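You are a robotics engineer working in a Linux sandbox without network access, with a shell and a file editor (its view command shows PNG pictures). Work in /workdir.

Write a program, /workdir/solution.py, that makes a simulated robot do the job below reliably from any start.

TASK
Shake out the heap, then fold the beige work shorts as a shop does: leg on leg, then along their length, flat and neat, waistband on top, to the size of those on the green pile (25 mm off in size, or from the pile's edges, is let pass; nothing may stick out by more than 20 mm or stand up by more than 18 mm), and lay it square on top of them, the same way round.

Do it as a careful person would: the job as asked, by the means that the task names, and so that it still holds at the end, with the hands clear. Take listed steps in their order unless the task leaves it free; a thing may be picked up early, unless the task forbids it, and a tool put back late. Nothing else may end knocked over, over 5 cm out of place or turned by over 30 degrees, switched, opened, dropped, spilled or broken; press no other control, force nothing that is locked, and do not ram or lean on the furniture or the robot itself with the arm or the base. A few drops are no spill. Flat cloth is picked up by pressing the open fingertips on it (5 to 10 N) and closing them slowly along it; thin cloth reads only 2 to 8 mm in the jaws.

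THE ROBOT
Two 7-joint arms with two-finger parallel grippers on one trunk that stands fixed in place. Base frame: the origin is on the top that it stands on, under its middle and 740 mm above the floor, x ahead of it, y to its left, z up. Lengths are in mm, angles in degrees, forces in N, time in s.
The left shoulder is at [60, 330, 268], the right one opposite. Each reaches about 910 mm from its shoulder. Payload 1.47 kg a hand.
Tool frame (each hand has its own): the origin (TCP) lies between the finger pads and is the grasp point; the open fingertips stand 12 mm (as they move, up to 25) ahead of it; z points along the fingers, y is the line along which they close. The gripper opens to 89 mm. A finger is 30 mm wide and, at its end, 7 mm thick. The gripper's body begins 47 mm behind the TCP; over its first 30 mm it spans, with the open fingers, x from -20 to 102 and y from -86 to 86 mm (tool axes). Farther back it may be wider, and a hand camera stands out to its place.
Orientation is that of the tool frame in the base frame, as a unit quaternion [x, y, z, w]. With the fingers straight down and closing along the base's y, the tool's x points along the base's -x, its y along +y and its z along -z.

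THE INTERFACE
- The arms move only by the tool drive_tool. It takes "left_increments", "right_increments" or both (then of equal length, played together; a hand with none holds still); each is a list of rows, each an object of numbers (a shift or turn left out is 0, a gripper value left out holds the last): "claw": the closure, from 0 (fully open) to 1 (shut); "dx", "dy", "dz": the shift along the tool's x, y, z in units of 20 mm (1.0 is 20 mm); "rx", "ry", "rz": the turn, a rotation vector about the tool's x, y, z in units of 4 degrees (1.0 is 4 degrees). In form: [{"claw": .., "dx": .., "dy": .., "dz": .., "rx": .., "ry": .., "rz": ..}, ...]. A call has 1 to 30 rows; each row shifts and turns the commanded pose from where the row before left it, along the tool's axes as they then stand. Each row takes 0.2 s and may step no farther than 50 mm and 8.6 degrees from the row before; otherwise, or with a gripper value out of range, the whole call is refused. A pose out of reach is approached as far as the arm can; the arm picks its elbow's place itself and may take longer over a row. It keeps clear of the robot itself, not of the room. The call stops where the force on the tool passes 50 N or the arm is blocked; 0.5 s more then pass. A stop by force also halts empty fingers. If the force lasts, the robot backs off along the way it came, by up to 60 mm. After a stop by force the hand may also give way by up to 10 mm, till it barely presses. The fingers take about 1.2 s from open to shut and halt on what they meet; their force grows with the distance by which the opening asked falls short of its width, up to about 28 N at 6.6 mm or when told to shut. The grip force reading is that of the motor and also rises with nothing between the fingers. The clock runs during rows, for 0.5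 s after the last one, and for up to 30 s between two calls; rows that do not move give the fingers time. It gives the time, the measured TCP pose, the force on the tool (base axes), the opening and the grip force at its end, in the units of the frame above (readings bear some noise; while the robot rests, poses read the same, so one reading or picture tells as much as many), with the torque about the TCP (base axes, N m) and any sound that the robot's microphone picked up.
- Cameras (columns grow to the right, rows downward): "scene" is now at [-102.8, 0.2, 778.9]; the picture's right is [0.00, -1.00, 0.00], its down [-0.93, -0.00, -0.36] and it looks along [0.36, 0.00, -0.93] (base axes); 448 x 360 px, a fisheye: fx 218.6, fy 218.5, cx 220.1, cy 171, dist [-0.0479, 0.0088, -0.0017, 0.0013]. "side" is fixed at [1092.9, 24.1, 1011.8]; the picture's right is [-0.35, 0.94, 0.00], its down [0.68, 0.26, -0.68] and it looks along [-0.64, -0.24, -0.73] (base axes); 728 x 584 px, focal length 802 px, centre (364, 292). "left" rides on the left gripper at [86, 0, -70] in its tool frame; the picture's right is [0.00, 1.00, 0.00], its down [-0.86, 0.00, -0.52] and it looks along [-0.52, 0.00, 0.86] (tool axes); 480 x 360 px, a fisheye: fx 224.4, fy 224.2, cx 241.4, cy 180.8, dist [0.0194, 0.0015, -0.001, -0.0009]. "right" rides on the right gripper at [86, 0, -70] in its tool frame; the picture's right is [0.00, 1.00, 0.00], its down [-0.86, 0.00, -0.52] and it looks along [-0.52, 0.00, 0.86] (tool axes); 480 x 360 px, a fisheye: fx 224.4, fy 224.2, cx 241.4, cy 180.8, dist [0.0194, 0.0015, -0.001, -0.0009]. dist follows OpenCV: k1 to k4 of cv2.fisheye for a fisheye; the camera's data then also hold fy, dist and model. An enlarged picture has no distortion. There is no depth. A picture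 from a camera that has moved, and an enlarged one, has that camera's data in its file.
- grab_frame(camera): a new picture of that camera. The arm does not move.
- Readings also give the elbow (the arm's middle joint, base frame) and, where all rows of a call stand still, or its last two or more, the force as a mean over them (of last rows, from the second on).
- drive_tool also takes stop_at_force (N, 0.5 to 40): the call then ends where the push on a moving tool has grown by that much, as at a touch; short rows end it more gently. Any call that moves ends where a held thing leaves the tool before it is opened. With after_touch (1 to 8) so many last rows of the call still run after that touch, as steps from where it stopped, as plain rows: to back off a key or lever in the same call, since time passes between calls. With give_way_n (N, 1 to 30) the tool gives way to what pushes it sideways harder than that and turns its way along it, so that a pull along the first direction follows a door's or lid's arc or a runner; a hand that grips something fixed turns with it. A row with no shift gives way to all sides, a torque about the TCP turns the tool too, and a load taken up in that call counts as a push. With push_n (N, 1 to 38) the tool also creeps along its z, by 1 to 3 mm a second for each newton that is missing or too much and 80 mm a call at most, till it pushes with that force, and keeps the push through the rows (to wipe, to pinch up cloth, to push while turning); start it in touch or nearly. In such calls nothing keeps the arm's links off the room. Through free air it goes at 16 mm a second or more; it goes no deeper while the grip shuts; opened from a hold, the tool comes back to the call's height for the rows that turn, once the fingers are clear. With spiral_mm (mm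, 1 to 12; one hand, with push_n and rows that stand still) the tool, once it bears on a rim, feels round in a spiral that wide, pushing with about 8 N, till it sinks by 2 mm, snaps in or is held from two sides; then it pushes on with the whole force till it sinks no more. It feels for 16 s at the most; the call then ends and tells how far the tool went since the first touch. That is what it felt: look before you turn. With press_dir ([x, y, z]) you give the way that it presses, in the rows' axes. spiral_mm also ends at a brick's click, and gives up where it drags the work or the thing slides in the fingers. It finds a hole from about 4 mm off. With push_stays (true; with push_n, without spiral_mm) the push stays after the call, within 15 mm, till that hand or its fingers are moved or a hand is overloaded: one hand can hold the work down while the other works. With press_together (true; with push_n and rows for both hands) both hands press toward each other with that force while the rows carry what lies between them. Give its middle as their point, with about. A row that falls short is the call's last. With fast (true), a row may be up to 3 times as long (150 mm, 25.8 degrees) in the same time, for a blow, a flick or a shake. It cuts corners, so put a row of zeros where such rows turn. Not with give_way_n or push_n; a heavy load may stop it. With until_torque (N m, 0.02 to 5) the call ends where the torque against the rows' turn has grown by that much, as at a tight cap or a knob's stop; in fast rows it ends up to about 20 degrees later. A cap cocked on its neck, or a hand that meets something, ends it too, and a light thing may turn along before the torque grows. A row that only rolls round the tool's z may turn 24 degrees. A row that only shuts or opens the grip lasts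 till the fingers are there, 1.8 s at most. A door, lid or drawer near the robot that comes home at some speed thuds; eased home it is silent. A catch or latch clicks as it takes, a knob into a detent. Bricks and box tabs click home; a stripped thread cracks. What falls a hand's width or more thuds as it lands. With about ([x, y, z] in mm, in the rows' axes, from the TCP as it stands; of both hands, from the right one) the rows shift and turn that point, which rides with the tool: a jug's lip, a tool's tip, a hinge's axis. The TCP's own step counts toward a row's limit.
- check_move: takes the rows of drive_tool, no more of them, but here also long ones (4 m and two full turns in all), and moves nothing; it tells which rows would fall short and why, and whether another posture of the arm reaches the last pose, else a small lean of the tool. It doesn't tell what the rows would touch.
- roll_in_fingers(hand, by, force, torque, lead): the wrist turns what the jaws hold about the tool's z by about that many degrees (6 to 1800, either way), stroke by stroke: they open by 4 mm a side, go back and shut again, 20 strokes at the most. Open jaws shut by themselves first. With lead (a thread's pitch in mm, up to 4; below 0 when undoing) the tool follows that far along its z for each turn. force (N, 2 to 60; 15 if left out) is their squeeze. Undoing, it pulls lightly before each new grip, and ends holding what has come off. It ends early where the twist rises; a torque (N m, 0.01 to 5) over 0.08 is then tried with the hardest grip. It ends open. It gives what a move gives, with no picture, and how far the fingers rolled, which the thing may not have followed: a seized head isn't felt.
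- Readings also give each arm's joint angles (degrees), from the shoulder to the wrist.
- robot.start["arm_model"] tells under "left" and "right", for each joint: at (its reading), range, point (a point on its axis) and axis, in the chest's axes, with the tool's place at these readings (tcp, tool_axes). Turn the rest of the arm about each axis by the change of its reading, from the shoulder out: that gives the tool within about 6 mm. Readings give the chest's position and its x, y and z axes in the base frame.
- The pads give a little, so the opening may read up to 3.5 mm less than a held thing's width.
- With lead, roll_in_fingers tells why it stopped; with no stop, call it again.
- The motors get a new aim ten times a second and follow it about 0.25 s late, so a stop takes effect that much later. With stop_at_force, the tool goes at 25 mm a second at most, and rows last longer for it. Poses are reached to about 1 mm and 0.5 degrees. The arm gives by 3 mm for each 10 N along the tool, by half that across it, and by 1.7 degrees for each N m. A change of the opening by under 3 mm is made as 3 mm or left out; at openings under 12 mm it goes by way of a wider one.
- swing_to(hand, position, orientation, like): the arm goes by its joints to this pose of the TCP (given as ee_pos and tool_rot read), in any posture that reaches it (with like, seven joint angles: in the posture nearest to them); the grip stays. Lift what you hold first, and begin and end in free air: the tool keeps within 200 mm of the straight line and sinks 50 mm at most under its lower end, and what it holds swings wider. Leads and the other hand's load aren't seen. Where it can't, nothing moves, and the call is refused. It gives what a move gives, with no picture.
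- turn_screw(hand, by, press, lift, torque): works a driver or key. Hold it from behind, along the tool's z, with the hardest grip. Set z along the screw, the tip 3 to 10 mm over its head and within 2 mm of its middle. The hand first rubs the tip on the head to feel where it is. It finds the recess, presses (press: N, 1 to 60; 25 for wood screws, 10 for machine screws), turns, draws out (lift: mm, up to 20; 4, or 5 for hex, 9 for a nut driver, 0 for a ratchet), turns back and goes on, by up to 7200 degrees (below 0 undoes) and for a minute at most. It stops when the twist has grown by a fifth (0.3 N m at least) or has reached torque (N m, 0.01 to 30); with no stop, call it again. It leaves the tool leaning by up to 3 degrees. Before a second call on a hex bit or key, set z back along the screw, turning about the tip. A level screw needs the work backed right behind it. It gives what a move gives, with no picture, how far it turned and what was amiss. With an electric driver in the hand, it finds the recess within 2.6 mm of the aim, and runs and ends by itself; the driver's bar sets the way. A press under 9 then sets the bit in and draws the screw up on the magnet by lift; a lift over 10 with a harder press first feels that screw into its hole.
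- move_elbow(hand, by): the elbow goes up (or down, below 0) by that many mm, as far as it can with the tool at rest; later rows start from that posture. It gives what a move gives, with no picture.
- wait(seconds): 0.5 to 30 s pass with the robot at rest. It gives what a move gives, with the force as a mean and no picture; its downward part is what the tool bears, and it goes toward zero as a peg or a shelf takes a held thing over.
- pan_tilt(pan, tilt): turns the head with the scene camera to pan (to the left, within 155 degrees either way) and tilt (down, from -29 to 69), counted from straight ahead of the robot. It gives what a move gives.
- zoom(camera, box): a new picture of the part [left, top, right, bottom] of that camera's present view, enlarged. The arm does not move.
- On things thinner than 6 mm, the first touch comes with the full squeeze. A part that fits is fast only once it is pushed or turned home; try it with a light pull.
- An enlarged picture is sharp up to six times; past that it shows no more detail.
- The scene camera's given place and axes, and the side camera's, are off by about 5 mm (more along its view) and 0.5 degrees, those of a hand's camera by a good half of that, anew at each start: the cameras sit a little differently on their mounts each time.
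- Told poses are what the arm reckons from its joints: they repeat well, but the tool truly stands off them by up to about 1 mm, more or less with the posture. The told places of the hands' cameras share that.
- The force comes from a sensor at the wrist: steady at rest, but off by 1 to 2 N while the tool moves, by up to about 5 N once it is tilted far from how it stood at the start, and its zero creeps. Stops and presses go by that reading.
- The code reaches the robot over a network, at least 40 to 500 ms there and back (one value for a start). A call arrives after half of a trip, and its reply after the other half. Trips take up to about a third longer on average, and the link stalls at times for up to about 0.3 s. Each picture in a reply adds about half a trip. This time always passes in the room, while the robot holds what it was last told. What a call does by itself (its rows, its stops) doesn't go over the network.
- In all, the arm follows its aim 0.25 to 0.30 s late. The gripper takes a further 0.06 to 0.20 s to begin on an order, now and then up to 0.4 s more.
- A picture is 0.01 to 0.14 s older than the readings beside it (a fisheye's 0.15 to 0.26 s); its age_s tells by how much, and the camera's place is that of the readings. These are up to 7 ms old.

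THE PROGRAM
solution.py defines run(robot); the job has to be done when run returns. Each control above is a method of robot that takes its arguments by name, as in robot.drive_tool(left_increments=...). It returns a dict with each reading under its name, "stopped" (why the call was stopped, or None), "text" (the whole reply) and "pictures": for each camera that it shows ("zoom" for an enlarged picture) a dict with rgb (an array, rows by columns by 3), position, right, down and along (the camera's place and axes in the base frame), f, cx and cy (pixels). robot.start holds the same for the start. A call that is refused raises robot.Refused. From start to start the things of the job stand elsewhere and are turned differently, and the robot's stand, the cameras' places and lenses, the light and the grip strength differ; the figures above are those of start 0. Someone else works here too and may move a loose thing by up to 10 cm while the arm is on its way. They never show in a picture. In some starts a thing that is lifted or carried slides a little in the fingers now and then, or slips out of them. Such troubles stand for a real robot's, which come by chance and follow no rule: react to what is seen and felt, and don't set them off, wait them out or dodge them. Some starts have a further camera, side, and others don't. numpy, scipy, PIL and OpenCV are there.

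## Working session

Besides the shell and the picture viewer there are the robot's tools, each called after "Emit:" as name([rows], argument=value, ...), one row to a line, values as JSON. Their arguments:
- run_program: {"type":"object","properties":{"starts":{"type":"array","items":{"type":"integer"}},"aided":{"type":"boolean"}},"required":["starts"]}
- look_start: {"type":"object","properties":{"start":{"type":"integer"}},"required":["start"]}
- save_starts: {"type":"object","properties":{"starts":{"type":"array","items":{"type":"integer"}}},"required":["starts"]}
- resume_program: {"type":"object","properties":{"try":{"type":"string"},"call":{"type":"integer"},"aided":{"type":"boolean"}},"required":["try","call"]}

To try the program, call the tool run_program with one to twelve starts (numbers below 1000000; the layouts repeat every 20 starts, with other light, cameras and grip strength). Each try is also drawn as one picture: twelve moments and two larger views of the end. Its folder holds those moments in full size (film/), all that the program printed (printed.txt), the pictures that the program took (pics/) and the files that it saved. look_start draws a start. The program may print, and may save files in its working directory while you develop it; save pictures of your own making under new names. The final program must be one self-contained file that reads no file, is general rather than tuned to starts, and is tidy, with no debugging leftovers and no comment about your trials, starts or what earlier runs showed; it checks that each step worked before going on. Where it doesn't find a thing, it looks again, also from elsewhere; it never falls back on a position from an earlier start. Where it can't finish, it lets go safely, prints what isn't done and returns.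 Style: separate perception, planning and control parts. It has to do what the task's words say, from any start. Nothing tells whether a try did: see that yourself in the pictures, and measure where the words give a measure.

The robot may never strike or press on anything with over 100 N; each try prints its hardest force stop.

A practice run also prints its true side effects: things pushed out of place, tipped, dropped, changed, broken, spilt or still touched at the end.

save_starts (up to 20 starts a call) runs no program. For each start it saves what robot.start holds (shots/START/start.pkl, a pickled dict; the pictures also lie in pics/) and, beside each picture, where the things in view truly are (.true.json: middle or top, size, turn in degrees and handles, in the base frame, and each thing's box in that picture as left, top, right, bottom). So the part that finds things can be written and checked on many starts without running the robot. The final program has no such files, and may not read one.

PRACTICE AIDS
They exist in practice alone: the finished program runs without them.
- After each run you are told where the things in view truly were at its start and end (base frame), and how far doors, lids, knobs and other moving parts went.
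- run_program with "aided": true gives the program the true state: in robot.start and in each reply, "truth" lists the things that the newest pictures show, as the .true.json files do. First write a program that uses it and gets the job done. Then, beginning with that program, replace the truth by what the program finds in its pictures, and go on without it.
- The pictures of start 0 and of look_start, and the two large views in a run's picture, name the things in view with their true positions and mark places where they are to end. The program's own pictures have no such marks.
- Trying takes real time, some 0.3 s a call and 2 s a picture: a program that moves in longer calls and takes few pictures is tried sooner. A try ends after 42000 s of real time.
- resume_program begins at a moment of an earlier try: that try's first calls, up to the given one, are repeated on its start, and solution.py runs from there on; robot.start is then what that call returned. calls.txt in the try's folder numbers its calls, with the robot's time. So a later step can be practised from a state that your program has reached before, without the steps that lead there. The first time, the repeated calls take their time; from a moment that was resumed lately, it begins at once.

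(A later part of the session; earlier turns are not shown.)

```bash
cd /workdir; for s in 35 37 38 55 23; do echo == $s; grep -v '^t=' runs/033_start$s/log.txt | grep -v '   own' | grep -v pair_room| cut -c1-220; done; python3 dev/v.py 5 .42 runs/033_start21/view*.png runs/033_start29/view*.png
```

```text
== 35
VARY direct
VIEW 1 survey t=8 B[ 204 -222] w9 a93 -[ 290 -320] w0 a124 -[ 411 -269] w19 a118 -[ 447 -146] w1 a118 -[ 413 -102] w2 a101 h[370 -86] w2 a131 A[217 -75] w1 a124 -[ 179 -143] w11 a117
pile [258.9 328. ] 8.5 [ -0.7  -1.2 274.2 301.9]
first right [ 215.2 -220.1] 102.29059716428623 12.290597164286206 17.000000000094662 27.40932899903092
confirm right [ 204.4 -222.4] [ 3.7 -7.4] 25
MISS [('right', Bite(opening=32.0, inset=11.0, sweep=0.0, tilt=0.0, thickness=1.0), array(0.))]
confirm right [ 208.1 -229.8] [ 3.7 -2.2] 25
MISS [('right', Bite(opening=32.0, inset=10.0, sweep=10.0, tilt=5.0, thickness=1.0), array(0.))]
confirm right [ 211.8 -232. ] [ 9.8 -1.2] 25
MISS [('right', Bite(opening=36.0, inset=24.0, sweep=0.0, tilt=0.0, thickness=1.0), array(0.))]
SETBACK the cloth does not come up between the fingers
VIEW 2 survey t=73 B[ 232 -228] w12 a96 -[ 319 -313] w1 a127 -[ 435 -259] w11 a118 -[ 471 -137] w1 a119 -[437 -94] w1 a99 A[212 -81] w1 a125 -[ 186 -148] w13 a113
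first right [ 242.7 -224.9] 106.56216968227102 16.562169682271012 22.00000000006167 35.0
confirm right [ 232.2 -228. ] [ 2.5 -6.4] 25
MISS [('right', Bite(opening=32.0, inset=11.0, sweep=0.0, tilt=0.0, thickness=1.0), array(0.))]
confirm right [ 234.7 -234.4] [ 6.  -0.2] 25
MISS [('right', Bite(opening=32.0, inset=10.0, sweep=10.0, tilt=5.0, thickness=1.0), array(0.))]
confirm right [ 240.7 -234.6] [9.9 0.4] 25
MISS [('right', Bite(opening=36.0, inset=24.0, sweep=0.0, tilt=0.0, thickness=1.0), array(0.))]
SETBACK the cloth does not come up between the fingers
VIEW 3 survey t=143 B[ 259 -229] w5 a100 -[ 345 -304] w1 a129 -[ 461 -245] w10 a115 -[ 494 -122] w1 a117 -[457 -81] w3 a100 A[219 -83] w1 a120 -[ 203 -151] w12 a117
first right [ 269.1 -224.7] 115.6404642337452 25.64046423374517 26.00000000003844 35.0
confirm right [ 259.2 -229.5] [ 3.8 -5.8] 25
trail right -90
SETBACK the right hand has lost the shorts
VIEW 4 survey t=177 -[ 214 -109] w4 a83 -[ 332 -265] w2 a132 -[ 508 -113] w1 a107 -[393   0] w14 a119 B[344  -7] w3 a89
first right [ 225.1 -108.5] 93.17106737496476 3.171067374964793 35.0 35.0
confirm right [ 214.1 -109.1] [  7.  -13.4] 25
MISS [('right', Bite(opening=32.0, inset=11.0, sweep=0.0, tilt=0.0, thickness=1.0), array(0.))]
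confirm right [ 221.1 -122.5] [3.1 5. ] 25
trail right -90
VIEW 5 survey t=229 -[528  55] w1 a116 -[481 194] w1 a88 h[363 152] w1 a100 -[330  93] w1 a136
far ends [ -72.2 -121.3  -67.8  -70.6]
trail right 100
VIEW 6 survey t=258 -[ 536 -110] w2 a107 -[563  85] w8 a87 h[447 220] w1 a95 h[340 159] w5 a130
far ends [  -1.4  -48.6 -131.2 -119. ]
second left [ 525.4 -111.1] -83.18521996337111 right
confirm left [ 536.3 -109.8] [-0.9 -4.4] 25
make_room right 0.5824305685199533 33.72354826475221
span 300.51137282444756
SETBACK the hands do not hold the ends of the waistband
trail right 100
VIEW 7 survey t=318 -[ 529 -261] w34 a114 -[557  93] w3 a93 -[504 177] w3 a127 -[481 213] w5 a68
far ends [ -49.6  -54.2 -107.8 -125.7]
VIEW 8 survey t=332 -[ 394 -341] w2 a102 -[ 524 -261] w35 a118 -[553  94] w3 a94 -[499 179] w7 a136 -[478 215] w5 a68
first right [ 516.8 -252.8] -139.93474808962617 130.06525191037383 35.0 23.000000000016204
confirm right [ 523.8 -261.2] [7.8 5.7] 25
trail right -90
VIEW 9 survey t=386 h[556  78] w3 a98 -[479 142] w2 a93
far ends [-75.4 -95.8]
trail right 100
VIEW 10 survey t=414 h[401 193] w1 a90 -[319 135] w3 a98 -[294  77] w1 a97
far ends [-116.5  -86.1  -61.7]
VIEW 11 survey t=427 -[ 394 -348] w10 a71 h[397 195] w1 a91 -[316 138] w0 a107 -[290  80] w2 a107
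first left [395.3 183.6] -187.24981516478434 -97.2498151647843 35.0 35.0
confirm left [396.7 194.5] [-1.4 -4. ] 25
trail left -90
VIEW 12 survey t=472 -[ 296 -265] w1 a121 -[ 310 -293] w1 a124 -[ 349 -308] w1 a132 -[ 440 -338] w6 a135 B[499 -91] w33 a124 -[475 -37] w9 a138 -[410  81] w1 a127
OUT OF BUDGET
== 37
VARY direct
VIEW 1 survey t=8 B[ 226 -188] w10 a92 -[ 300 -295] w1 a126 -[ 424 -265] w15 a117 -[ 475 -148] w5 a117 -[ 447 -101] w4 a104 h[409 -77] w3 a130 A[261 -46] w1 a124 -[ 213 -106] w10 a118
pile [233.9 294.1] 2.5 [ -0.8  -0.7 275.7 304.3]
first right [ 236.5 -187.4] 93.46087017387936 3.4608701738793766 25.00000000004406 20.897210412850484
confirm right [ 225.6 -188. ] [ 1.3 -5.6] 25
MISS [('right', Bite(opening=32.0, inset=11.0, sweep=0.0, tilt=0.0, thickness=1.0), array(0.))]
confirm right [ 226.8 -193.6] [ 4.4 -2.5] 25
MISS [('right', Bite(opening=32.0, inset=10.0, sweep=10.0, tilt=5.0, thickness=1.0), array(0.))]
confirm right [ 231.2 -196.1] [ 8.4 -2.5] 25
MISS [('right', Bite(opening=36.0, inset=24.0, sweep=0.0, tilt=0.0, thickness=1.0), array(0.))]
SETBACK the cloth does not come up between the fingers
VIEW 2 survey t=94 B[ 253 -198] w12 a112 -[ 318 -292] w0 a132 -[ 446 -258] w9 a113 -[ 496 -141] w3 a115 -[467 -96] w7 a102 A[256 -50] w1 a129 -[ 218 -112] w10 a116
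first left [ 463.9 -107. ] -196.58541305853527 -106.58541305853524 35.0 35.0
confirm left [467.1 -96.5] [3.4 2.1] 25
trail left -90
VIEW 3 survey t=143 -[248  32] w3 a98 -[ 344 -232] w3 a97 A[ 411 -206] w24 a101 B[ 490 -163] w24 a104
far ends [-47.8 -40.8 -30.3 -24.4]
trail left 100
VIEW 4 survey t=173 -[253 -92] w5 a112 -[ 318 -154] w4 a136 -[ 367 -164] w12 a128 -[ 479 -184] w0 a124 -[536 -61] w1 a92 -[489 -25] w1 a100 h[450  24] w1 a90
far ends [-29.5 -58.3 -46.6 -56.4  -1.8   0.6 -17.9]
second right [486.2 -35.8] 165.43477636231614 left
confirm right [489.  -25.2] [ 3.1 -1. ] 25
MISS [('right', Bite(opening=32.0, inset=11.0, sweep=0.0, tilt=0.0, thickness=1.0), array(0.))]
confirm right [492.1 -26.2] [-0.2 -0.8] 25
MISS [('right', Bite(opening=32.0, inset=10.0, sweep=10.0, tilt=5.0, thickness=1.0), array(0.))]
confirm right [492. -27.] [ 2.4 -5.9] 25
span 371.2807565450724
VIEW 5 survey t=262 -[ 195 -211] w2 a127 h[ 335 -299] w3 a102 A[ 514 -211] w29 a98 B[563  17] w32 a105 h[414 249] w1 a39 -[200 176] w1 a98
lay [199.9 175.7] [ 194.7 -211.2] 386.87540118873744 [197.7 -13.8] -5.279258459280541 51.710075 395.1362615391159
confirm right [ 194.7 -211.2] [6.5 3. ] 20
confirm left [199.9 175.7] [ -8.4 -12.7] 25
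MISS [('left', Bite(opening=32.0, inset=11.0, sweep=0.0, tilt=0.0, thickness=1.0), array(0.))]
confirm left [191.5 163. ] [-18.2  -2.6] 25
span 387.51362659717944
VIEW 6 survey t=338 -[ 191 -182] w1 a135 h[ 332 -305] w1 a134 h[ 355 -292] w2 a123 A[ 516 -212] w21 a103 h[419 262] w1 a94 -[192 160] w1 a105
lay [192.  159.9] [ 191.1 -182.4] 342.28394265095045 [191.3 -13.2] -5.652240243532404 52.58631 408.41629942072507
first left [ 508.8 -204.6] 44.369339240628676 134.36933924062865 32.0000000000043 35.0
confirm left [ 516.5 -212.4] [ 8.6 -3.7] 25
trail left 100
VIEW 7 survey t=387 -[232 -30] w1 a120 -[ 327 -189] w4 a100 -[ 363 -227] w13 a129 -[ 408 -232] w3 a150 -[ 521 -103] w1 a100
far ends [ -59.9  -44.2  -75.5 -118.6  -12.7]
second right [ 510.4 -105.4] 102.50929695631953 left
confirm right [ 521.2 -103. ] [ 2.4 -4.4] 25
span 514.5346795813074
SETBACK the hands do not hold the ends of the waistband
trail left -90
VIEW 8 survey t=443 h[ 467 -336] w6 a88 -[435  -7] w1 a106
far ends [-127.5  -38.8]
VIEW 9 survey t=454 h[ 467 -336] w4 a89 -[436  -7] w0 a104 A[284 207] w11 a51
OUT OF BUDGET
== 38
VARY direct
VIEW 1 survey t=8 -[ 299 -399] w2 a120 -[ 422 -402] w8 a121 -[ 507 -295] w0 a117 -[ 494 -239] w1 a100 A[ 337 -126] w1 a134 -[ 268 -171] w11 a116 B[ 255 -254] w12 a97
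pile [265.3 277. ] 5.5 [ -0.8  -0.8 274.3 302.9]
first right [ 265.7 -256.4] 75.47536108934128 -14.524638910658705 23.000000000054932 35.0
confirm right [ 255.  -253.6] [1.2 0.3] 25
MISS [('right', Bite(opening=32.0, inset=11.0, sweep=0.0, tilt=0.0, thickness=1.0), array(0.))]
confirm right [ 256.2 -253.3] [ 2.5 -2.8] 25
MISS [('right', Bite(opening=32.0, inset=10.0, sweep=10.0, tilt=5.0, thickness=1.0), array(0.))]
confirm right [ 258.8 -256.2] [ 6.6 -3.1] 25
trail right -90
VIEW 2 survey t=97 h[490 154] w1 a89 -[412 109] w1 a130 -[358  92] w0 a75
far ends [-104.2  -72.4  -38.8]
trail right 100
VIEW 3 survey t=125 -[329 119] w2 a112
far ends [-86.4]
VIEW 4 survey t=138 -[ 407 -356] w5 a108 -[330 119] w1 a114
first right [ 408.1 -344.6] 172.64847449065667 82.64847449065671 32.64609076042319 19.000000000021075
confirm right [ 406.7 -355.5] [6.4 9.7] 25
trail right -90
VIEW 5 survey t=176 -[538 -80] w48 a114 -[257  67] w1 a133
far ends [  6.3 -62.8]
second left [526.9 -81. ] -82.47843396192981 right
confirm left [537.8 -79.6] [-1.4  3.9] 25
span 325.71978971335477
VIEW 6 survey t=230 -[ 206 -175] w4 a124 -[217 139] w18 a88
lay [217.  139.3] [ 206.3 -174.5] 314.04859841976713 [210.  -29.5] -7.9534016157628 39.85341 341.3806984106334
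first left [224.  130.8] -140.58698396139883 -50.58698396139882 31.000000000015504 35.0
confirm left [217.  139.3] [5.4 3.1] 25
trail left 100
VIEW 7 survey t=275 -[ 256 -156] w1 a107 -[ 356 -226] w1 a95 h[ 409 -228] w1 a128 h[ 437 -215] w2 a138 -[488  57] w20 a125
far ends [ -32.9  -68.1  -98.  -103.   -26.6]
trail left -90
VIEW 8 survey t=304 -[263 -73] w2 a105 h[ 451 -325] w3 a93 -[ 512 -257] w1 a135 -[ 555 -103] w0 a112
far ends [   1.2  -97.2 -136.9  -60.4]
second right [274.1 -73.9] 85.06344518095682 right
confirm right [263.1 -72.9] [ 3.  -3.9] 25
span 326.0137298689931
VIEW 9 survey t=352 -[ 234 -210] w3 a131 -[203 139] w22 a93
lay [203.5 139.3] [ 233.8 -209.6] 350.2460153974973 [218.4 -47.2] -1.03718951905185 53.076725 361.2736191281155
confirm right [ 233.8 -209.6] [-3.9  2.9] 25
confirm left [203.5 139.3] [-0.5  1.9] 25
make_room right 10.09921678056321 49.945039476079955
span 336.17150322801217
VIEW 10 survey t=415 -[ 218 -207] w6 a121 -[212 134] w16 a90 -[ 190 -184] w6 a97
lay [212.1 134.2] [ 218. -207.] 341.2970608912743 [214.5 -42.4] -5.018923076173863 22.477571 376.4450225647234
first left [220.7 127.3] -128.84896311792937 -38.848963117929365 31.000000000015465 35.0
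confirm left [212.1 134.2] [-0.1  2. ] 25
trail left 100
VIEW 11 survey t=458 -[ 301 -258] w7 a78 -[ 386 -242] w6 a106 -[ 458 -158] w1 a101 -[511 -44] w1 a75
OUT OF BUDGET
== 55
VARY trail
VIEW 1 survey t=7 B[ 207 -227] w5 a94 -[ 294 -325] w4 a123 -[ 417 -273] w14 a117 -[ 452 -149] w0 a119 -[ 416 -104] w1 a102 -[373 -88] w3 a127 A[220 -79] w1 a123 -[ 181 -146] w12 a117
pile [260.6 325.2] 8.5 [ -0.7  -1.6 275.  303.2]
first right [ 218.1 -224.1] 103.8949859985508 13.894985998550787 -18.99999999971628 30.972616846237585
confirm left [ 207.4 -226.7] [1.2 1.8] 25
trail left 90
SETBACK the left hand has lost the shorts
SETBACK stopped (left hand): the held thing left the tool; the commanded pose is now the measured one
VIEW 2 survey t=42 -[ 180 -183] w6 a89 -[ 273 -321] w2 a99 -[ 376 -292] w0 a132 -[ 455 -194] w6 a131 -[ 452 -148] w3 a128 -[ 420 -102] w5 a103 -[372 -72] w4 a97 -[233 -71] w2 a119 A[ 198 -114] w3 a110
first right [ 190.6 -178.7] 111.21177222962069 21.211772229620703 -12.999999999759872 0.16135238883954628
confirm left [ 180.4 -182.7] [-2.7  4.9] 25
trail left 90
VIEW 3 survey t=90 -[230   1] w1 a85 -[ 259 -152] w0 a137 -[ 389 -344] w3 a117 B[490  52] w39 a97 -[287 223] w11 a85
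first right [289.4 211.8] 11.280615567157838 -78.71938443284215 35.0 23.0000000000465
confirm right [287.3 222.6] [-0.3 -4.5] 25
trail right -90
make_room right -159.51133860459538 47.496639392790144
VIEW 4 survey t=132 B[ 280 -143] w28 a101 -[564  53] w0 a105 h[535 232] w5 a90
far ends [ -13.9  -67.8 -139.9]
second left [ 289.9 -137.7] -62.27473186632501 left
confirm left [ 280.2 -142.8] [-4.4 -1. ] 25
make_room right 7.245639611719469 29.85968015609413
span 283.04656645039853
SETBACK the hands do not hold the ends of the waistband
trail right 100
VIEW 5 survey t=184 -[436 123] w2 a66 -[331 113] w1 a117
far ends [-82.6 -90.6]
VIEW 6 survey t=196 -[ 389 -366] w5 a127 -[433 129] w1 a72 -[327 117] w1 a115
first right [433.4 117.6] 4.116804797464539 -85.88319520253548 35.0 35.0
SETBACK the shorts are not where they were
VIEW 7 survey t=209 -[ 389 -367] w7 a124 -[433 129] w1 a72 -[328 117] w0 a116
first left [334.7 108. ] -143.37549885948908 -53.37549885948908 35.0 35.0
confirm left [328.1 116.8] [ 5.2 -6. ] 25
trail left -90
VIEW 8 survey t=246 -[ 279 -160] w13 a125 h[ 427 -296] w2 a89 B[ 529 -287] w28 a104 -[505 -85] w0 a124 -[417  99] w2 a140
far ends [ -18.2 -108.9  -84.1  -50.7 -117.3]
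trail left 100
VIEW 9 survey t=274 -[225  31] w5 a89 -[ 315 -207] w3 a122 -[ 435 -223] w4 a109 -[ 470 -213] w6 a81 -[ 549 -140] w0 a131
far ends [-67.6 -70.9 -75.  -71.1 -62.7]
VIEW 10 survey t=283 -[224  32] w0 a94 -[ 315 -207] w3 a121 -[ 436 -223] w5 a99 -[ 470 -213] w6 a82 -[ 550 -141] w1 a128 -[290 241] w7 a132
first left [ 468.4 -202.5] 9.340875123290232 99.34087512329023 35.0 35.0
confirm left [ 470.2 -213.4] [ 1.9 -3.3] 25
trail left -90
VIEW 11 survey t=329 h[ 403 -261] w0 a111 -[ 453 -223] w1 a100 h[ 506 -238] w1 a114
far ends [ -68.   -79.8 -106.6]
trail left 100
VIEW 12 survey t=354 -[ 297 -159] w4 a109 -[ 406 -172] w1 a137 -[ 436 -145] w1 a119 -[ 456 -124] w5 a47 -[ 481 -118] w6 a114 -[526 -97] w4 a99 -[516 -17] w1 a128
far ends [-32.8 -80.3 -55.1  -4.3 -15.3 -11.5 -22.1]
second right [ 449.2 -115.5] 38.30591952861573 left
confirm right [ 456.  -124.1] [0.2 2.7] 20
make_room right 10.40302188072468 47.853643983229915
span 397.5226136309013
VIEW 13 survey t=404 -[ 194 -227] w1 a28 h[ 442 -284] w3 a83 h[ 566 -125] w2 a101 -[500  30] w1 a136 -[206 193] w0 a110 -[183 159] w1 a124
lay [205.5 192.6] [ 194.4 -226.8] 419.579837068719 [200.2 -29.1] 0.9822215649684125 96.57673 195.01637782178105
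first right [ 203.4 -220.5] 125.11529254925898 35.11529254925898 -24.99999999966755 35.0
confirm left [ 194.4 -226.8] [2.4 1.8] 25
trail left 90
VIEW 14 survey t=457 -[196  80] w4 a118 B[ 390 -184] w1 a121 -[ 465 -170] w31 a127 A[ 518 -158] w18 a138 -[283 238] w0 a27 -[204 115] w0 a132
OUT OF BUDGET
== 23
VARY direct
VIEW 1 survey t=8 B[ 273 -265] w9 a96 -[ 346 -393] w2 a121 -[ 470 -368] w21 a117 -[ 528 -248] w8 a119 -[ 503 -196] w4 a97 A[ 323 -123] w0 a129 -[ 267 -182] w8 a119
pile [253.9 255.8] 3.0 [ -0.7  -0.8 274.6 303.3]
first right [ 283.9 -265. ] 88.72417372699084 -1.2758262730091765 26.00000000003861 35.0
confirm right [ 272.9 -264.8] [2.3 5.1] 25
trail right -90
VIEW 2 survey t=68 -[536   2] w4 a108 -[515 223] w8 a103 -[391 228] w1 a88 A[ 281 -105] w23 a103
far ends [ -36.4 -129.3 -105.9    0.9]
second left [ 291.2 -108.8] -107.48746113986245 left
SETBACK the shorts are not where they were
trail right 100
VIEW 3 survey t=106 -[562 -57] w11 a128 h[554 171] w2 a101
far ends [-17.2 -91.5]
second left [552.5 -51.4] -121.78913297712603 right
confirm left [561.9 -57.1] [-0.8 -4. ] 25
make_room right 4.5012839881143805 45.35107633015872
span 353.87620658997366
VIEW 4 survey t=158 B[ 236 -229] w1 a93 -[451 238] w1 a97
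lay [450.7 238.3] [ 235.9 -229.1] 514.4180840341712 [345.9  12.1] -19.17738392630612 43.681557 72.36516241590806
first right [ 244.2 -221.9] 131.24561655616958 41.24561655616956 22.000000000060872 35.0
confirm right [ 235.9 -229.1] [6.5 4.9] 25
trail right 100
VIEW 5 survey t=202 -[536 151] w0 a88 -[330  43] w1 a106
far ends [-78.4 -44.1]
trail right -90
make_room right -0.4657852137156624 47.49673080635199
VIEW 6 survey t=233 -[570 -55] w1 a88 -[415 188] w2 a89 -[307  96] w3 a99 A[ 296 -105] w5 a105
far ends [-28.3 -86.  -42.1  -9.9]
second left [ 304.4 -111.2] -126.00319344121858 left
confirm left [ 295.5 -104.7] [-2.  -3.1] 25
make_room right 5.475619369627225 37.82069271751631
span 347.5684845843202
VIEW 7 survey t=293 B[ 225 -235] w16 a123 A[233 134] w11 a82
lay [232.9 134.1] [ 225.2 -234.7] 368.84856184936666 [228.9 -54.3] -2.2067622733810595 6.922799 495.1951993088163
F1
confirm right [ 547.9 -327.1] [-0.6 -2. ] 20
confirm left [ 225.2 -234.7] [-2.  8.] 25
pile [253.9 256.1] 3.0 [ -0.6  -0.9 274.7 303. ]
VIEW 8 half t=348
half right [ 8.  6.  3.  0. -1. -2. -3. -4. -5. -6. -6. -8. -3. -1.] left [ 1.  1.  1.  2.  2.  3.  3.  3.  3.  4.  3.  3.  1. -3.] near -4.4135219851308936
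F2 [array([452.5, -69.1]), array([462.4, 187.4])]
confirm right [452.5 -69.1] [-0.2 -0.9] 20
confirm left [462.4 187.4] [-0.3  8.7] 20
MISS [('left', Bite(opening=np.float64(44.305834257887966), inset=np.float64(15.152917128943983), sweep=np.float64(20.152917128943983), tilt=10.0, thickness=4.0), array(3.6))]
confirm left [462.1 196. ] [  0.1 -11. ] 20
span 217.83377350981684
VIEW 9 packet t=416
errors near right far left strayed [-3.8  5.9  7.3 18.2  0. ] 18.23072986932226
VIEW 10 packet t=501
errors near right far left strayed [-7.3  7.7  8.5 18.9  0. ] 18.88242404889769
```

View /workdir/tmp/m.png

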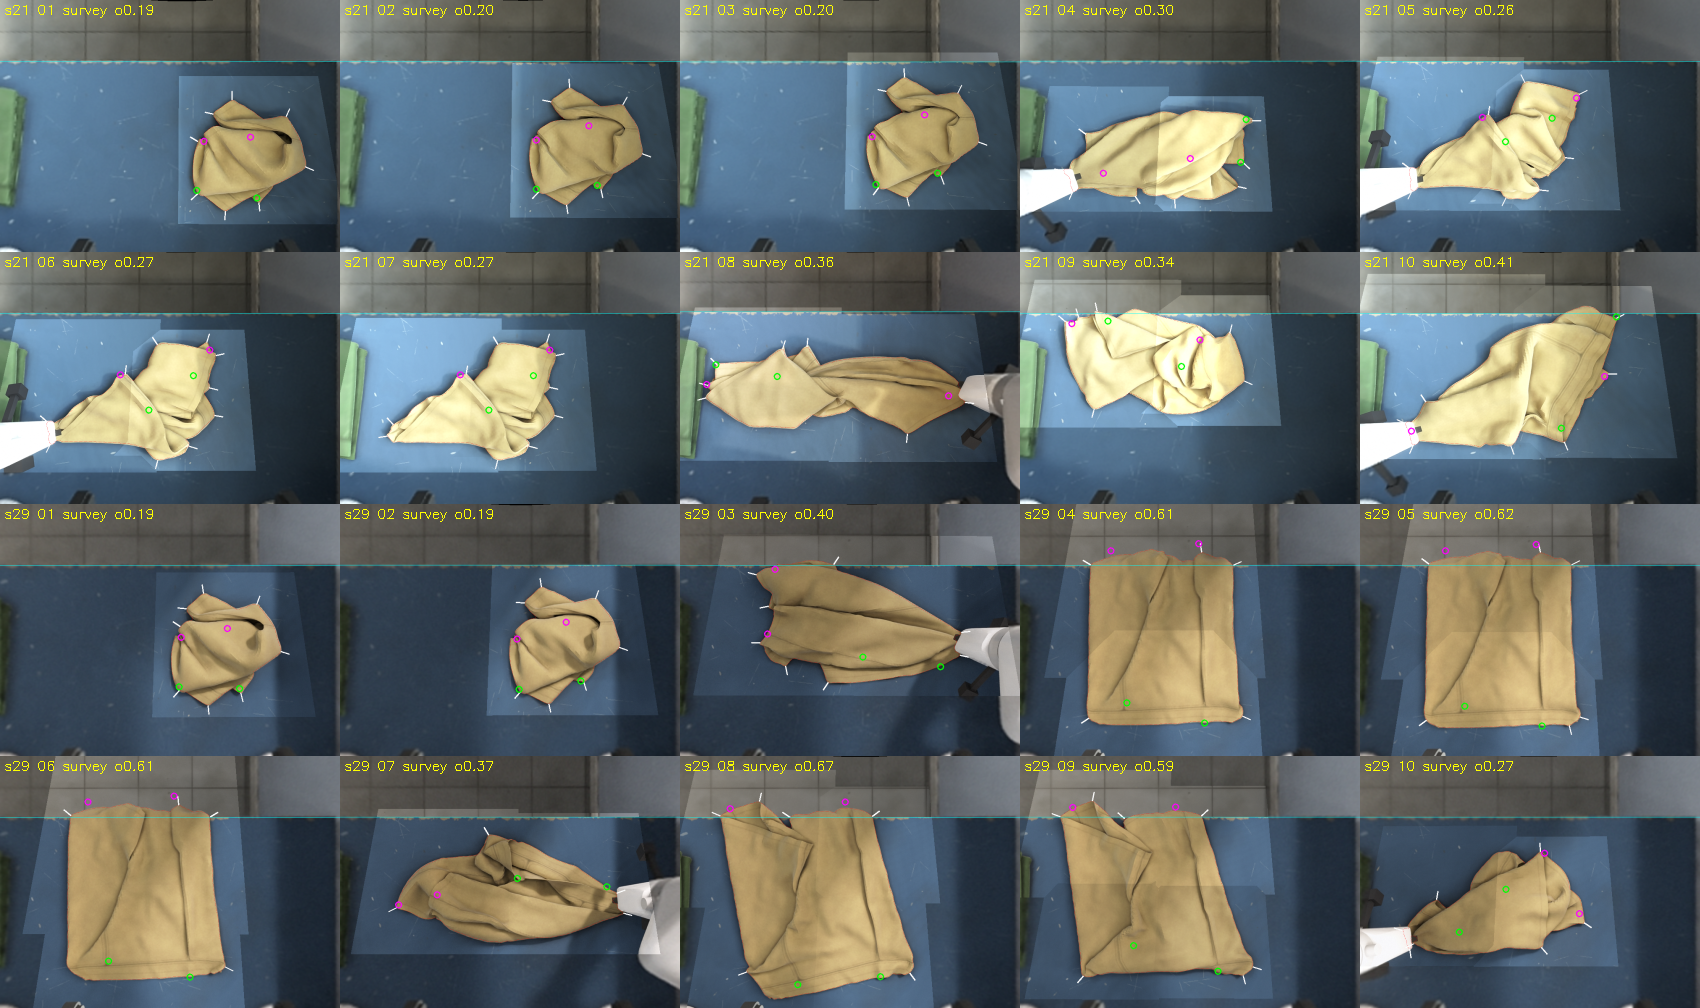

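```bash
cd /workdir; python3 dev/v.py 6 .38 runs/033_start35/view*.png runs/033_start55/view*.png runs/033_start38/view0[1-9].png
```

```text
(no output)
```

View /workdir/tmp/m.png

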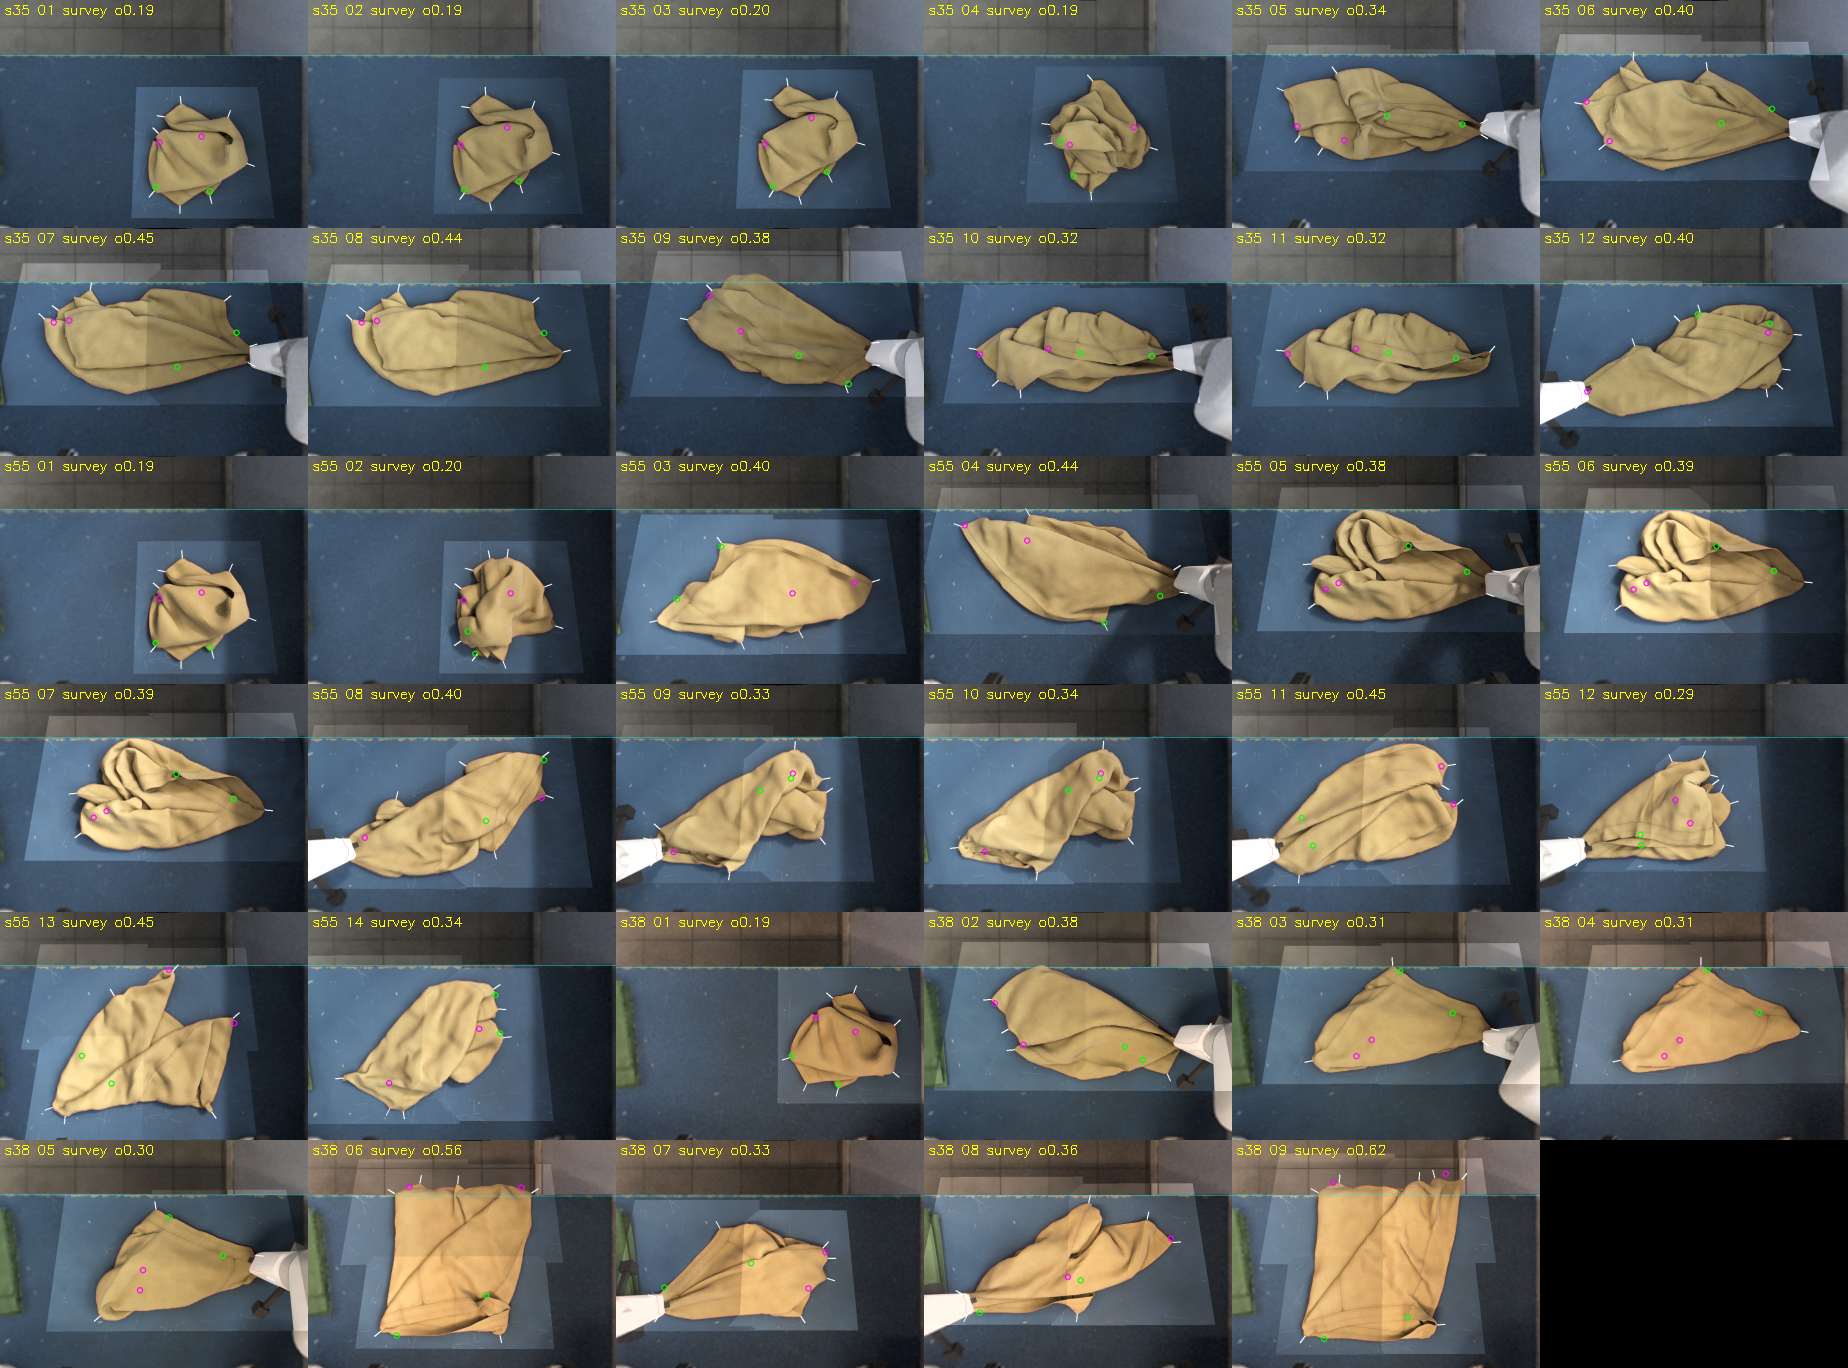

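```bash
cd /workdir; for r in runs/0{09,10,14,15,16,17,31,33}_*; do f=$r/log.txt; [ -f $f ] || f=$r/printed.txt; n=$(grep -ciE 'left the tool|has lost|lost' $f); [ $n -gt 0 ] && { echo "== $r"; grep -iE 'left the tool|has lost|lost' $f | grep -v '^t=' | cut -c1-150 | head -4; grep -l 'left the tool' $r/calls.txt; }; done; ls runs/033_start35; head -30 runs/033_start35/calls.txt
```

```text
== runs/009_start0
STOPPED stopped in row 13 (right hand): the held thing left the tool; the commanded pose is now the measured one
== runs/010_start10
STOPPED stopped in row 9 (right hand): the held thing left the tool; the commanded pose is now the measured one
== runs/010_start13
STOPPED stopped in row 14 (right hand): the held thing left the tool; the commanded pose is now the measured one
== runs/010_start6
STOPPED stopped in row 16 (right hand): the held thing left the tool; the commanded pose is now the measured one
STOPPED stopped in row 1 (right hand): the held thing left the tool; the commanded pose is now the measured one
== runs/015_start1
SETBACK the left hand has lost the shorts
== runs/015_start15
SETBACK the right hand has lost the shorts
== runs/015_start17
SETBACK the right hand has lost the shorts
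== runs/015_start19
SETBACK the left hand has lost the shorts
== runs/015_start4
SETBACK the right hand has lost the shorts
SETBACK the left hand has lost the shorts
== runs/016_start0
SETBACK stopped (left hand): the held thing left the tool; the commanded pose is now the measured one
SETBACK the left hand has lost the shorts
SETBACK the left hand has lost the shorts
== runs/016_start7
SETBACK the left hand has lost the shorts
== runs/017_start0
SETBACK the left hand has lost the shorts
SETBACK the left hand has lost the shorts
SETBACK the right hand has lost the shorts
== runs/017_start11
SETBACK the right hand has lost the shorts
== runs/017_start12
SETBACK the right hand has lost the shorts
== runs/017_start15
SETBACK the right hand has lost the shorts
== runs/017_start19
SETBACK the right hand has lost the shorts
SETBACK the left hand has lost the shorts
== runs/017_start2
SETBACK the right hand has lost the shorts
SETBACK the left hand has lost the shorts
== runs/017_start5
SETBACK the left hand has lost the shorts
== runs/017_start8
SETBACK the right hand has lost the shorts
== runs/031_start12
SETBACK stopped in row 4 (left hand): the held thing left the tool; the commanded pose is now the measured one
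== runs/031_start2
SETBACK the left hand has lost the shorts
SETBACK the right hand has lost the shorts
== runs/033_start35
SETBACK the right hand has lost the shorts
== runs/033_start55
SETBACK the left hand has lost the shorts
SETBACK stopped (left hand): the held thing left the tool; the commanded pose is now the measured one
calls.txt
film
film.png
log.txt
pics
printed.txt
solution.py
view01.pkl
view01.png
view02.pkl
view02.png
view03.pkl
view03.png
view04.pkl
view04.png
view05.pkl
view05.png
view06.pkl
view06.png
view07.pkl
view07.png
view08.pkl
view08.png
view09.pkl
view09.png
view10.pkl
view10.png
view11.pkl
view11.png
view12.pkl
view12.png
1 3.3 s swing_to
2 6.5 s swing_to
3 7.6 s drive_tool
4 7.8 s grab_frame
5 8.5 s zoom
6 9.2 s zoom
7 9.4 s zoom
8 9.7 s zoom
9 10.0 s zoom
10 10.2 s zoom
11 10.7 s zoom
12 10.9 s zoom
13 11.2 s zoom
14 13.0 s swing_to
15 14.3 s swing_to
16 15.4 s drive_tool
17 15.6 s grab_frame
18 16.2 s zoom
19 19.1 s swing_to
20 22.3 s swing_to
21 23.4 s drive_tool
22 23.5 s grab_frame
23 23.8 s zoom
24 25.8 s drive_tool
25 27.5 s drive_tool
26 32.6 s drive_tool
27 33.5 s drive_tool
28 35.1 s drive_tool
29 36.6 s drive_tool
30 37.7 s drive_tool
```

```bash
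cd /workdir; grep -n -B14 -A3 'has lost' runs/033_start35/log.txt | cut -c1-230; grep -n -B12 -A5 'has lost' runs/033_start55/log.txt | cut -c1-260
```

```text
87-t=143.1 r=1966 drive L[329, 470, 400, 0, 0, 0] F[-0.3  0.3  0.4] w80.1 g0 m151 R[335, -100, 490, 0, 15, 0] F[0.2 0.5 0.4] w80.1 g0 m105  | [-15, -32, -8, 117, -4, 94, -22] [-19, -38, 36, 100, 18, 96, 18] gap 345
88-VIEW 3 survey t=143 B[ 259 -229] w5 a100 -[ 345 -304] w1 a129 -[ 461 -245] w10 a115 -[ 494 -122] w1 a117 -[457 -81] w3 a100 A[219 -83] w1 a120 -[ 203 -151] w12 a117
89-   own [[410, -184, 1], [342, -62, 1], [230, -82, 4], [268, -225, 1]] neck [301.0, -104.0, 2.0] open 0.2 top 93.0 corners [[490, -117, 15], [241, -74, 9], [207, -160, 8], [420, -272, 52]]
90-first right [ 269.1 -224.7] 115.6404642337452 25.64046423374517 26.00000000003844 35.0
91-t=150.7 r=1978 swing L[329, 470, 400, 0, 0, 0] F[-0.4  0.3  0.3] w80.1 g0 m151 R[269, -225, 180, 116, 0, 0] F[-0.4  0.5  0.8] w80.1 g0 m79  | [-15, -32, -8, 117, -4, 94, -22] [-3, -54, 28, 163, 24, 70, -111] gap 417
92-t=152.0 r=1979 drive L[329, 470, 400, 0, 0, 0] F[-0.4  0.3  0.3] w80.1 g0 m151 R[269, -225, 180, 116, 0, 0] F[-0.1  0.5  0.7] w69.9 g0 m79  | [-15, -32, -8, 117, -4, 94, -22] [-3, -54, 28, 163, 24, 70, -111] gap 417
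93-confirm right [ 259.2 -229.5] [ 3.8 -5.8] 25
94-t=154.4 r=1983 drive L[329, 470, 400, 0, 0, 0] F[-0.2  0.4  0.4] w80.1 g0 m151 R[269, -225, 180, 116, 0, 0] F[0.  0.5 0.8] w32.1 g0 m79  | [-15, -32, -8, 117, -4, 94, -22] [-3, -54, 28, 163, 24, 70, -111] gap 417
95-t=156.1 r=1996 drive L[329, 470, 400, 0, 0, 0] F[-0.4  0.4  0.5] w80.1 g0 m151 R[276, -229, 41, 115, -8, -4] F[-0.1  0.5  1.5] w32.1 g0 m90  | [-15, -32, -8, 117, -4, 94, -22] [-12, -19, 43, 167, 22, 39, -106] gap 422
96-t=165.0 r=2202 drive L[329, 470, 400, 0, 0, 0] F[-0.4  0.4  0.5] w80.1 g0 m151 R[276, -230, 30, 116, -8, -4] F[1.  1.3 6.3] w1.5 g28 m86  | [-15, -32, -8, 117, -4, 94, -22] [-13, -16, 44, 167, 20, 35, -105] gap 426
97-t=165.9 r=2221 drive L[329, 470, 400, 0, 0, 0] F[-0.4  0.5  0.4] w80.1 g0 m151 R[274, -230, 35, 116, -8, -4] F[0.5 0.9 0.5] w1.5 g27 m86  | [-15, -32, -8, 117, -4, 94, -22] [-12, -18, 43, 167, 21, 37, -105] gap 424
98-trail right -90
99-t=168.4 r=2272 drive L[329, 470, 400, 0, 0, 0] F[-0.3  0.4  0.7] w80.1 g0 m151 R[347, -156, 400, 116, 0, 0] F[ 0.4  0.7 -1.7] w1.5 g28 m86  | [-15, -32, -8, 117, -4, 94, -22] [-11, -31, 29, 113, 14, 95, -100] gap 376
100-t=170.9 r=2311 drive L[329, 470, 400, 0, 0, 0] F[-0.3  0.4  0.5] w80.1 g0 m151 R[386, -112, 617, 154, 22, 20] F[-0.2  1.   0.5] w0.0 g22 m58 stopped in row 9 (right hand): the held thing left the tool; the commanded pose is no
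101:SETBACK the right hand has lost the shorts
102-t=175.0 r=2339 swing L[329, 470, 400, 0, 0, 0] F[-0.4  0.3  0.5] w80.1 g0 m151 R[335, -100, 490, 0, 15, 0] F[0.  0.5 0.5] w0.0 g23 m70  | [-15, -32, -8, 117, -4, 94, -22] [-1, -31, 29, 101, 8, 93, 28] gap 353
103-t=177.1 r=2341 drive L[329, 470, 400, 0, 0, 0] F[-0.3  0.3  0.5] w80.1 g0 m151 R[335, -100, 490, 0, 15, 0] F[0.  0.5 0.4] w79.5 g0 m70  | [-15, -32, -8, 117, -4, 94, -22] [-1, -31, 29, 101, 8, 93, 28] gap 353
104-VIEW 4 survey t=177 -[ 214 -109] w4 a83 -[ 332 -265] w2 a132 -[ 508 -113] w1 a107 -[393   0] w14 a119 B[344  -7] w3 a89
9-t=15.4 r=24 drive L[272, 493, 490, 0, 15, 0] F[ 0.   0.3 -0.1] w79.9 g0 m159 R[250, -335, 850, 0, 70, 0] F[0.4 0.9 0. ] w79.9 g0 m50  | [-15, -44, -15, 111, -3, 98, -28] [-71, -37, -9, 64, 67, 106, -29] gap 350
10-pile [260.6 325.2] 8.5 [ -0.7  -1.6 275.  303.2]
11-first right [ 218.1 -224.1] 103.8949859985508 13.894985998550787 -18.99999999971628 30.972616846237585
12-t=21.8 r=36 swing L[267, -191, 180, 83, 0, 0] F[-0.1  0.1  0. ] w79.9 g0 m90 R[250, -335, 850, 0, 70, 0] F[0.3 0.9 0.1] w79.9 g0 m50  | [49, 21, 22, 100, -9, 61, 157] [-71, -37, -9, 64, 67, 106, -29] gap 34
13-t=23.0 r=38 drive L[267, -191, 180, 83, 0, 0] F[-0.1  0.2 -0.1] w70.0 g0 m90 R[250, -335, 850, 0, 70, 0] F[0.2 0.8 0. ] w79.9 g0 m50  | [49, 21, 22, 100, -9, 61, 157] [-71, -37, -9, 64, 67, 106, -29] gap 34
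14-confirm left [ 207.4 -226.7] [1.2 1.8] 25
15-t=25.1 r=44 drive L[268, -191, 180, 83, 0, 0] F[-0.1  0.2  0. ] w32.1 g0 m90 R[250, -335, 850, 0, 70, 0] F[0.2 0.9 0.1] w79.9 g0 m50  | [49, 21, 22, 100, -9, 61, 157] [-71, -37, -9, 64, 67, 106, -29] gap 34
16-t=26.5 r=65 drive L[219, -222, 40, 83, 0, 0] F[0.2 0.3 0.2] w32.1 g0 m41 R[250, -335, 850, 0, 70, 0] F[0.3 0.8 0.1] w79.9 g0 m49  | [57, 36, 19, 102, -16, 45, 167] [-71, -37, -9, 64, 67, 106, -29] gap 11
17-t=31.0 r=240 drive L[222, -222, 31, 83, 0, 0] F[2.6 0.6 7.6] w8.4 g27 m38 R[250, -335, 850, 0, 70, 0] F[0.2 0.7 0.1] w79.9 g0 m49  | [57, 37, 18, 102, -16, 44, 167] [-71, -37, -9, 64, 67, 106, -29] gap 18
18-t=31.8 r=264 drive L[219, -221, 34, 83, 0, 0] F[ 0.8 -0.1  0.4] w8.4 g26 m40 R[250, -335, 850, 0, 70, 0] F[0.3 0.7 0.1] w79.9 g0 m49  | [57, 36, 19, 102, -16, 45, 167] [-71, -37, -9, 64, 67, 106, -29] gap 15
19-trail left 90
20-t=34.3 r=325 drive L[319, -149, 400, 83, 0, 0] F[ 0.2  0.  -0.5] w0.0 g0 m107 R[250, -335, 850, 0, 70, 0] F[0.2 0.8 0.1] w79.9 g0 m49  | [48, 18, 19, 67, -6, 96, 148] [-71, -37, -9, 64, 67, 106, -29] gap 177
21:SETBACK the left hand has lost the shorts
22-t=34.9 r=342 swing L[319, -150, 401, 83, 0, 0] F[-0.1  0.  -0.1] w0.0 g0 m107 R[250, -335, 850, 0, 70, 0] F[0.4 0.7 0.1] w79.9 g0 m49 stopped (left hand): the held thing left the tool; the commanded pose is now the measured one | [48, 18, 19, 66, -6, 96, 14
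23-SETBACK stopped (left hand): the held thing left the tool; the commanded pose is now the measured one
24-t=39.1 r=366 swing L[329, 470, 400, 0, 0, 0] F[-0.1 -0.1  0.2] w0.0 g0 m149 R[250, -335, 850, 0, 70, 0] F[0.5 0.8 0.1] w79.9 g0 m49  | [-4, -33, -15, 117, -8, 95, -18] [-71, -37, -9, 64, 67, 106, -29] gap 375
25-t=40.9 r=368 swing L[330, 470, 400, 0, 0, 0] F[-0.1  0.   0.1] w0.0 g0 m149 R[335, -100, 490, 0, 15, 0] F[-0.1  0.1  0.5] w79.9 g0 m105  | [-4, -33, -15, 117, -8, 95, -18] [-24, -40, 38, 100, 21, 97, 16] gap 361
26-t=41.8 r=369 drive L[330, 470, 400, 0, 0, 0] F[-0.1 -0.1  0.2] w0.0 g0 m149 R[335, -100, 490, 0, 15, 0] F[ 0.  -0.1  0.4] w79.9 g0 m105  | [-4, -33, -15, 117, -8, 95, -18] [-24, -40, 38, 100, 21, 97, 15] gap 362
```

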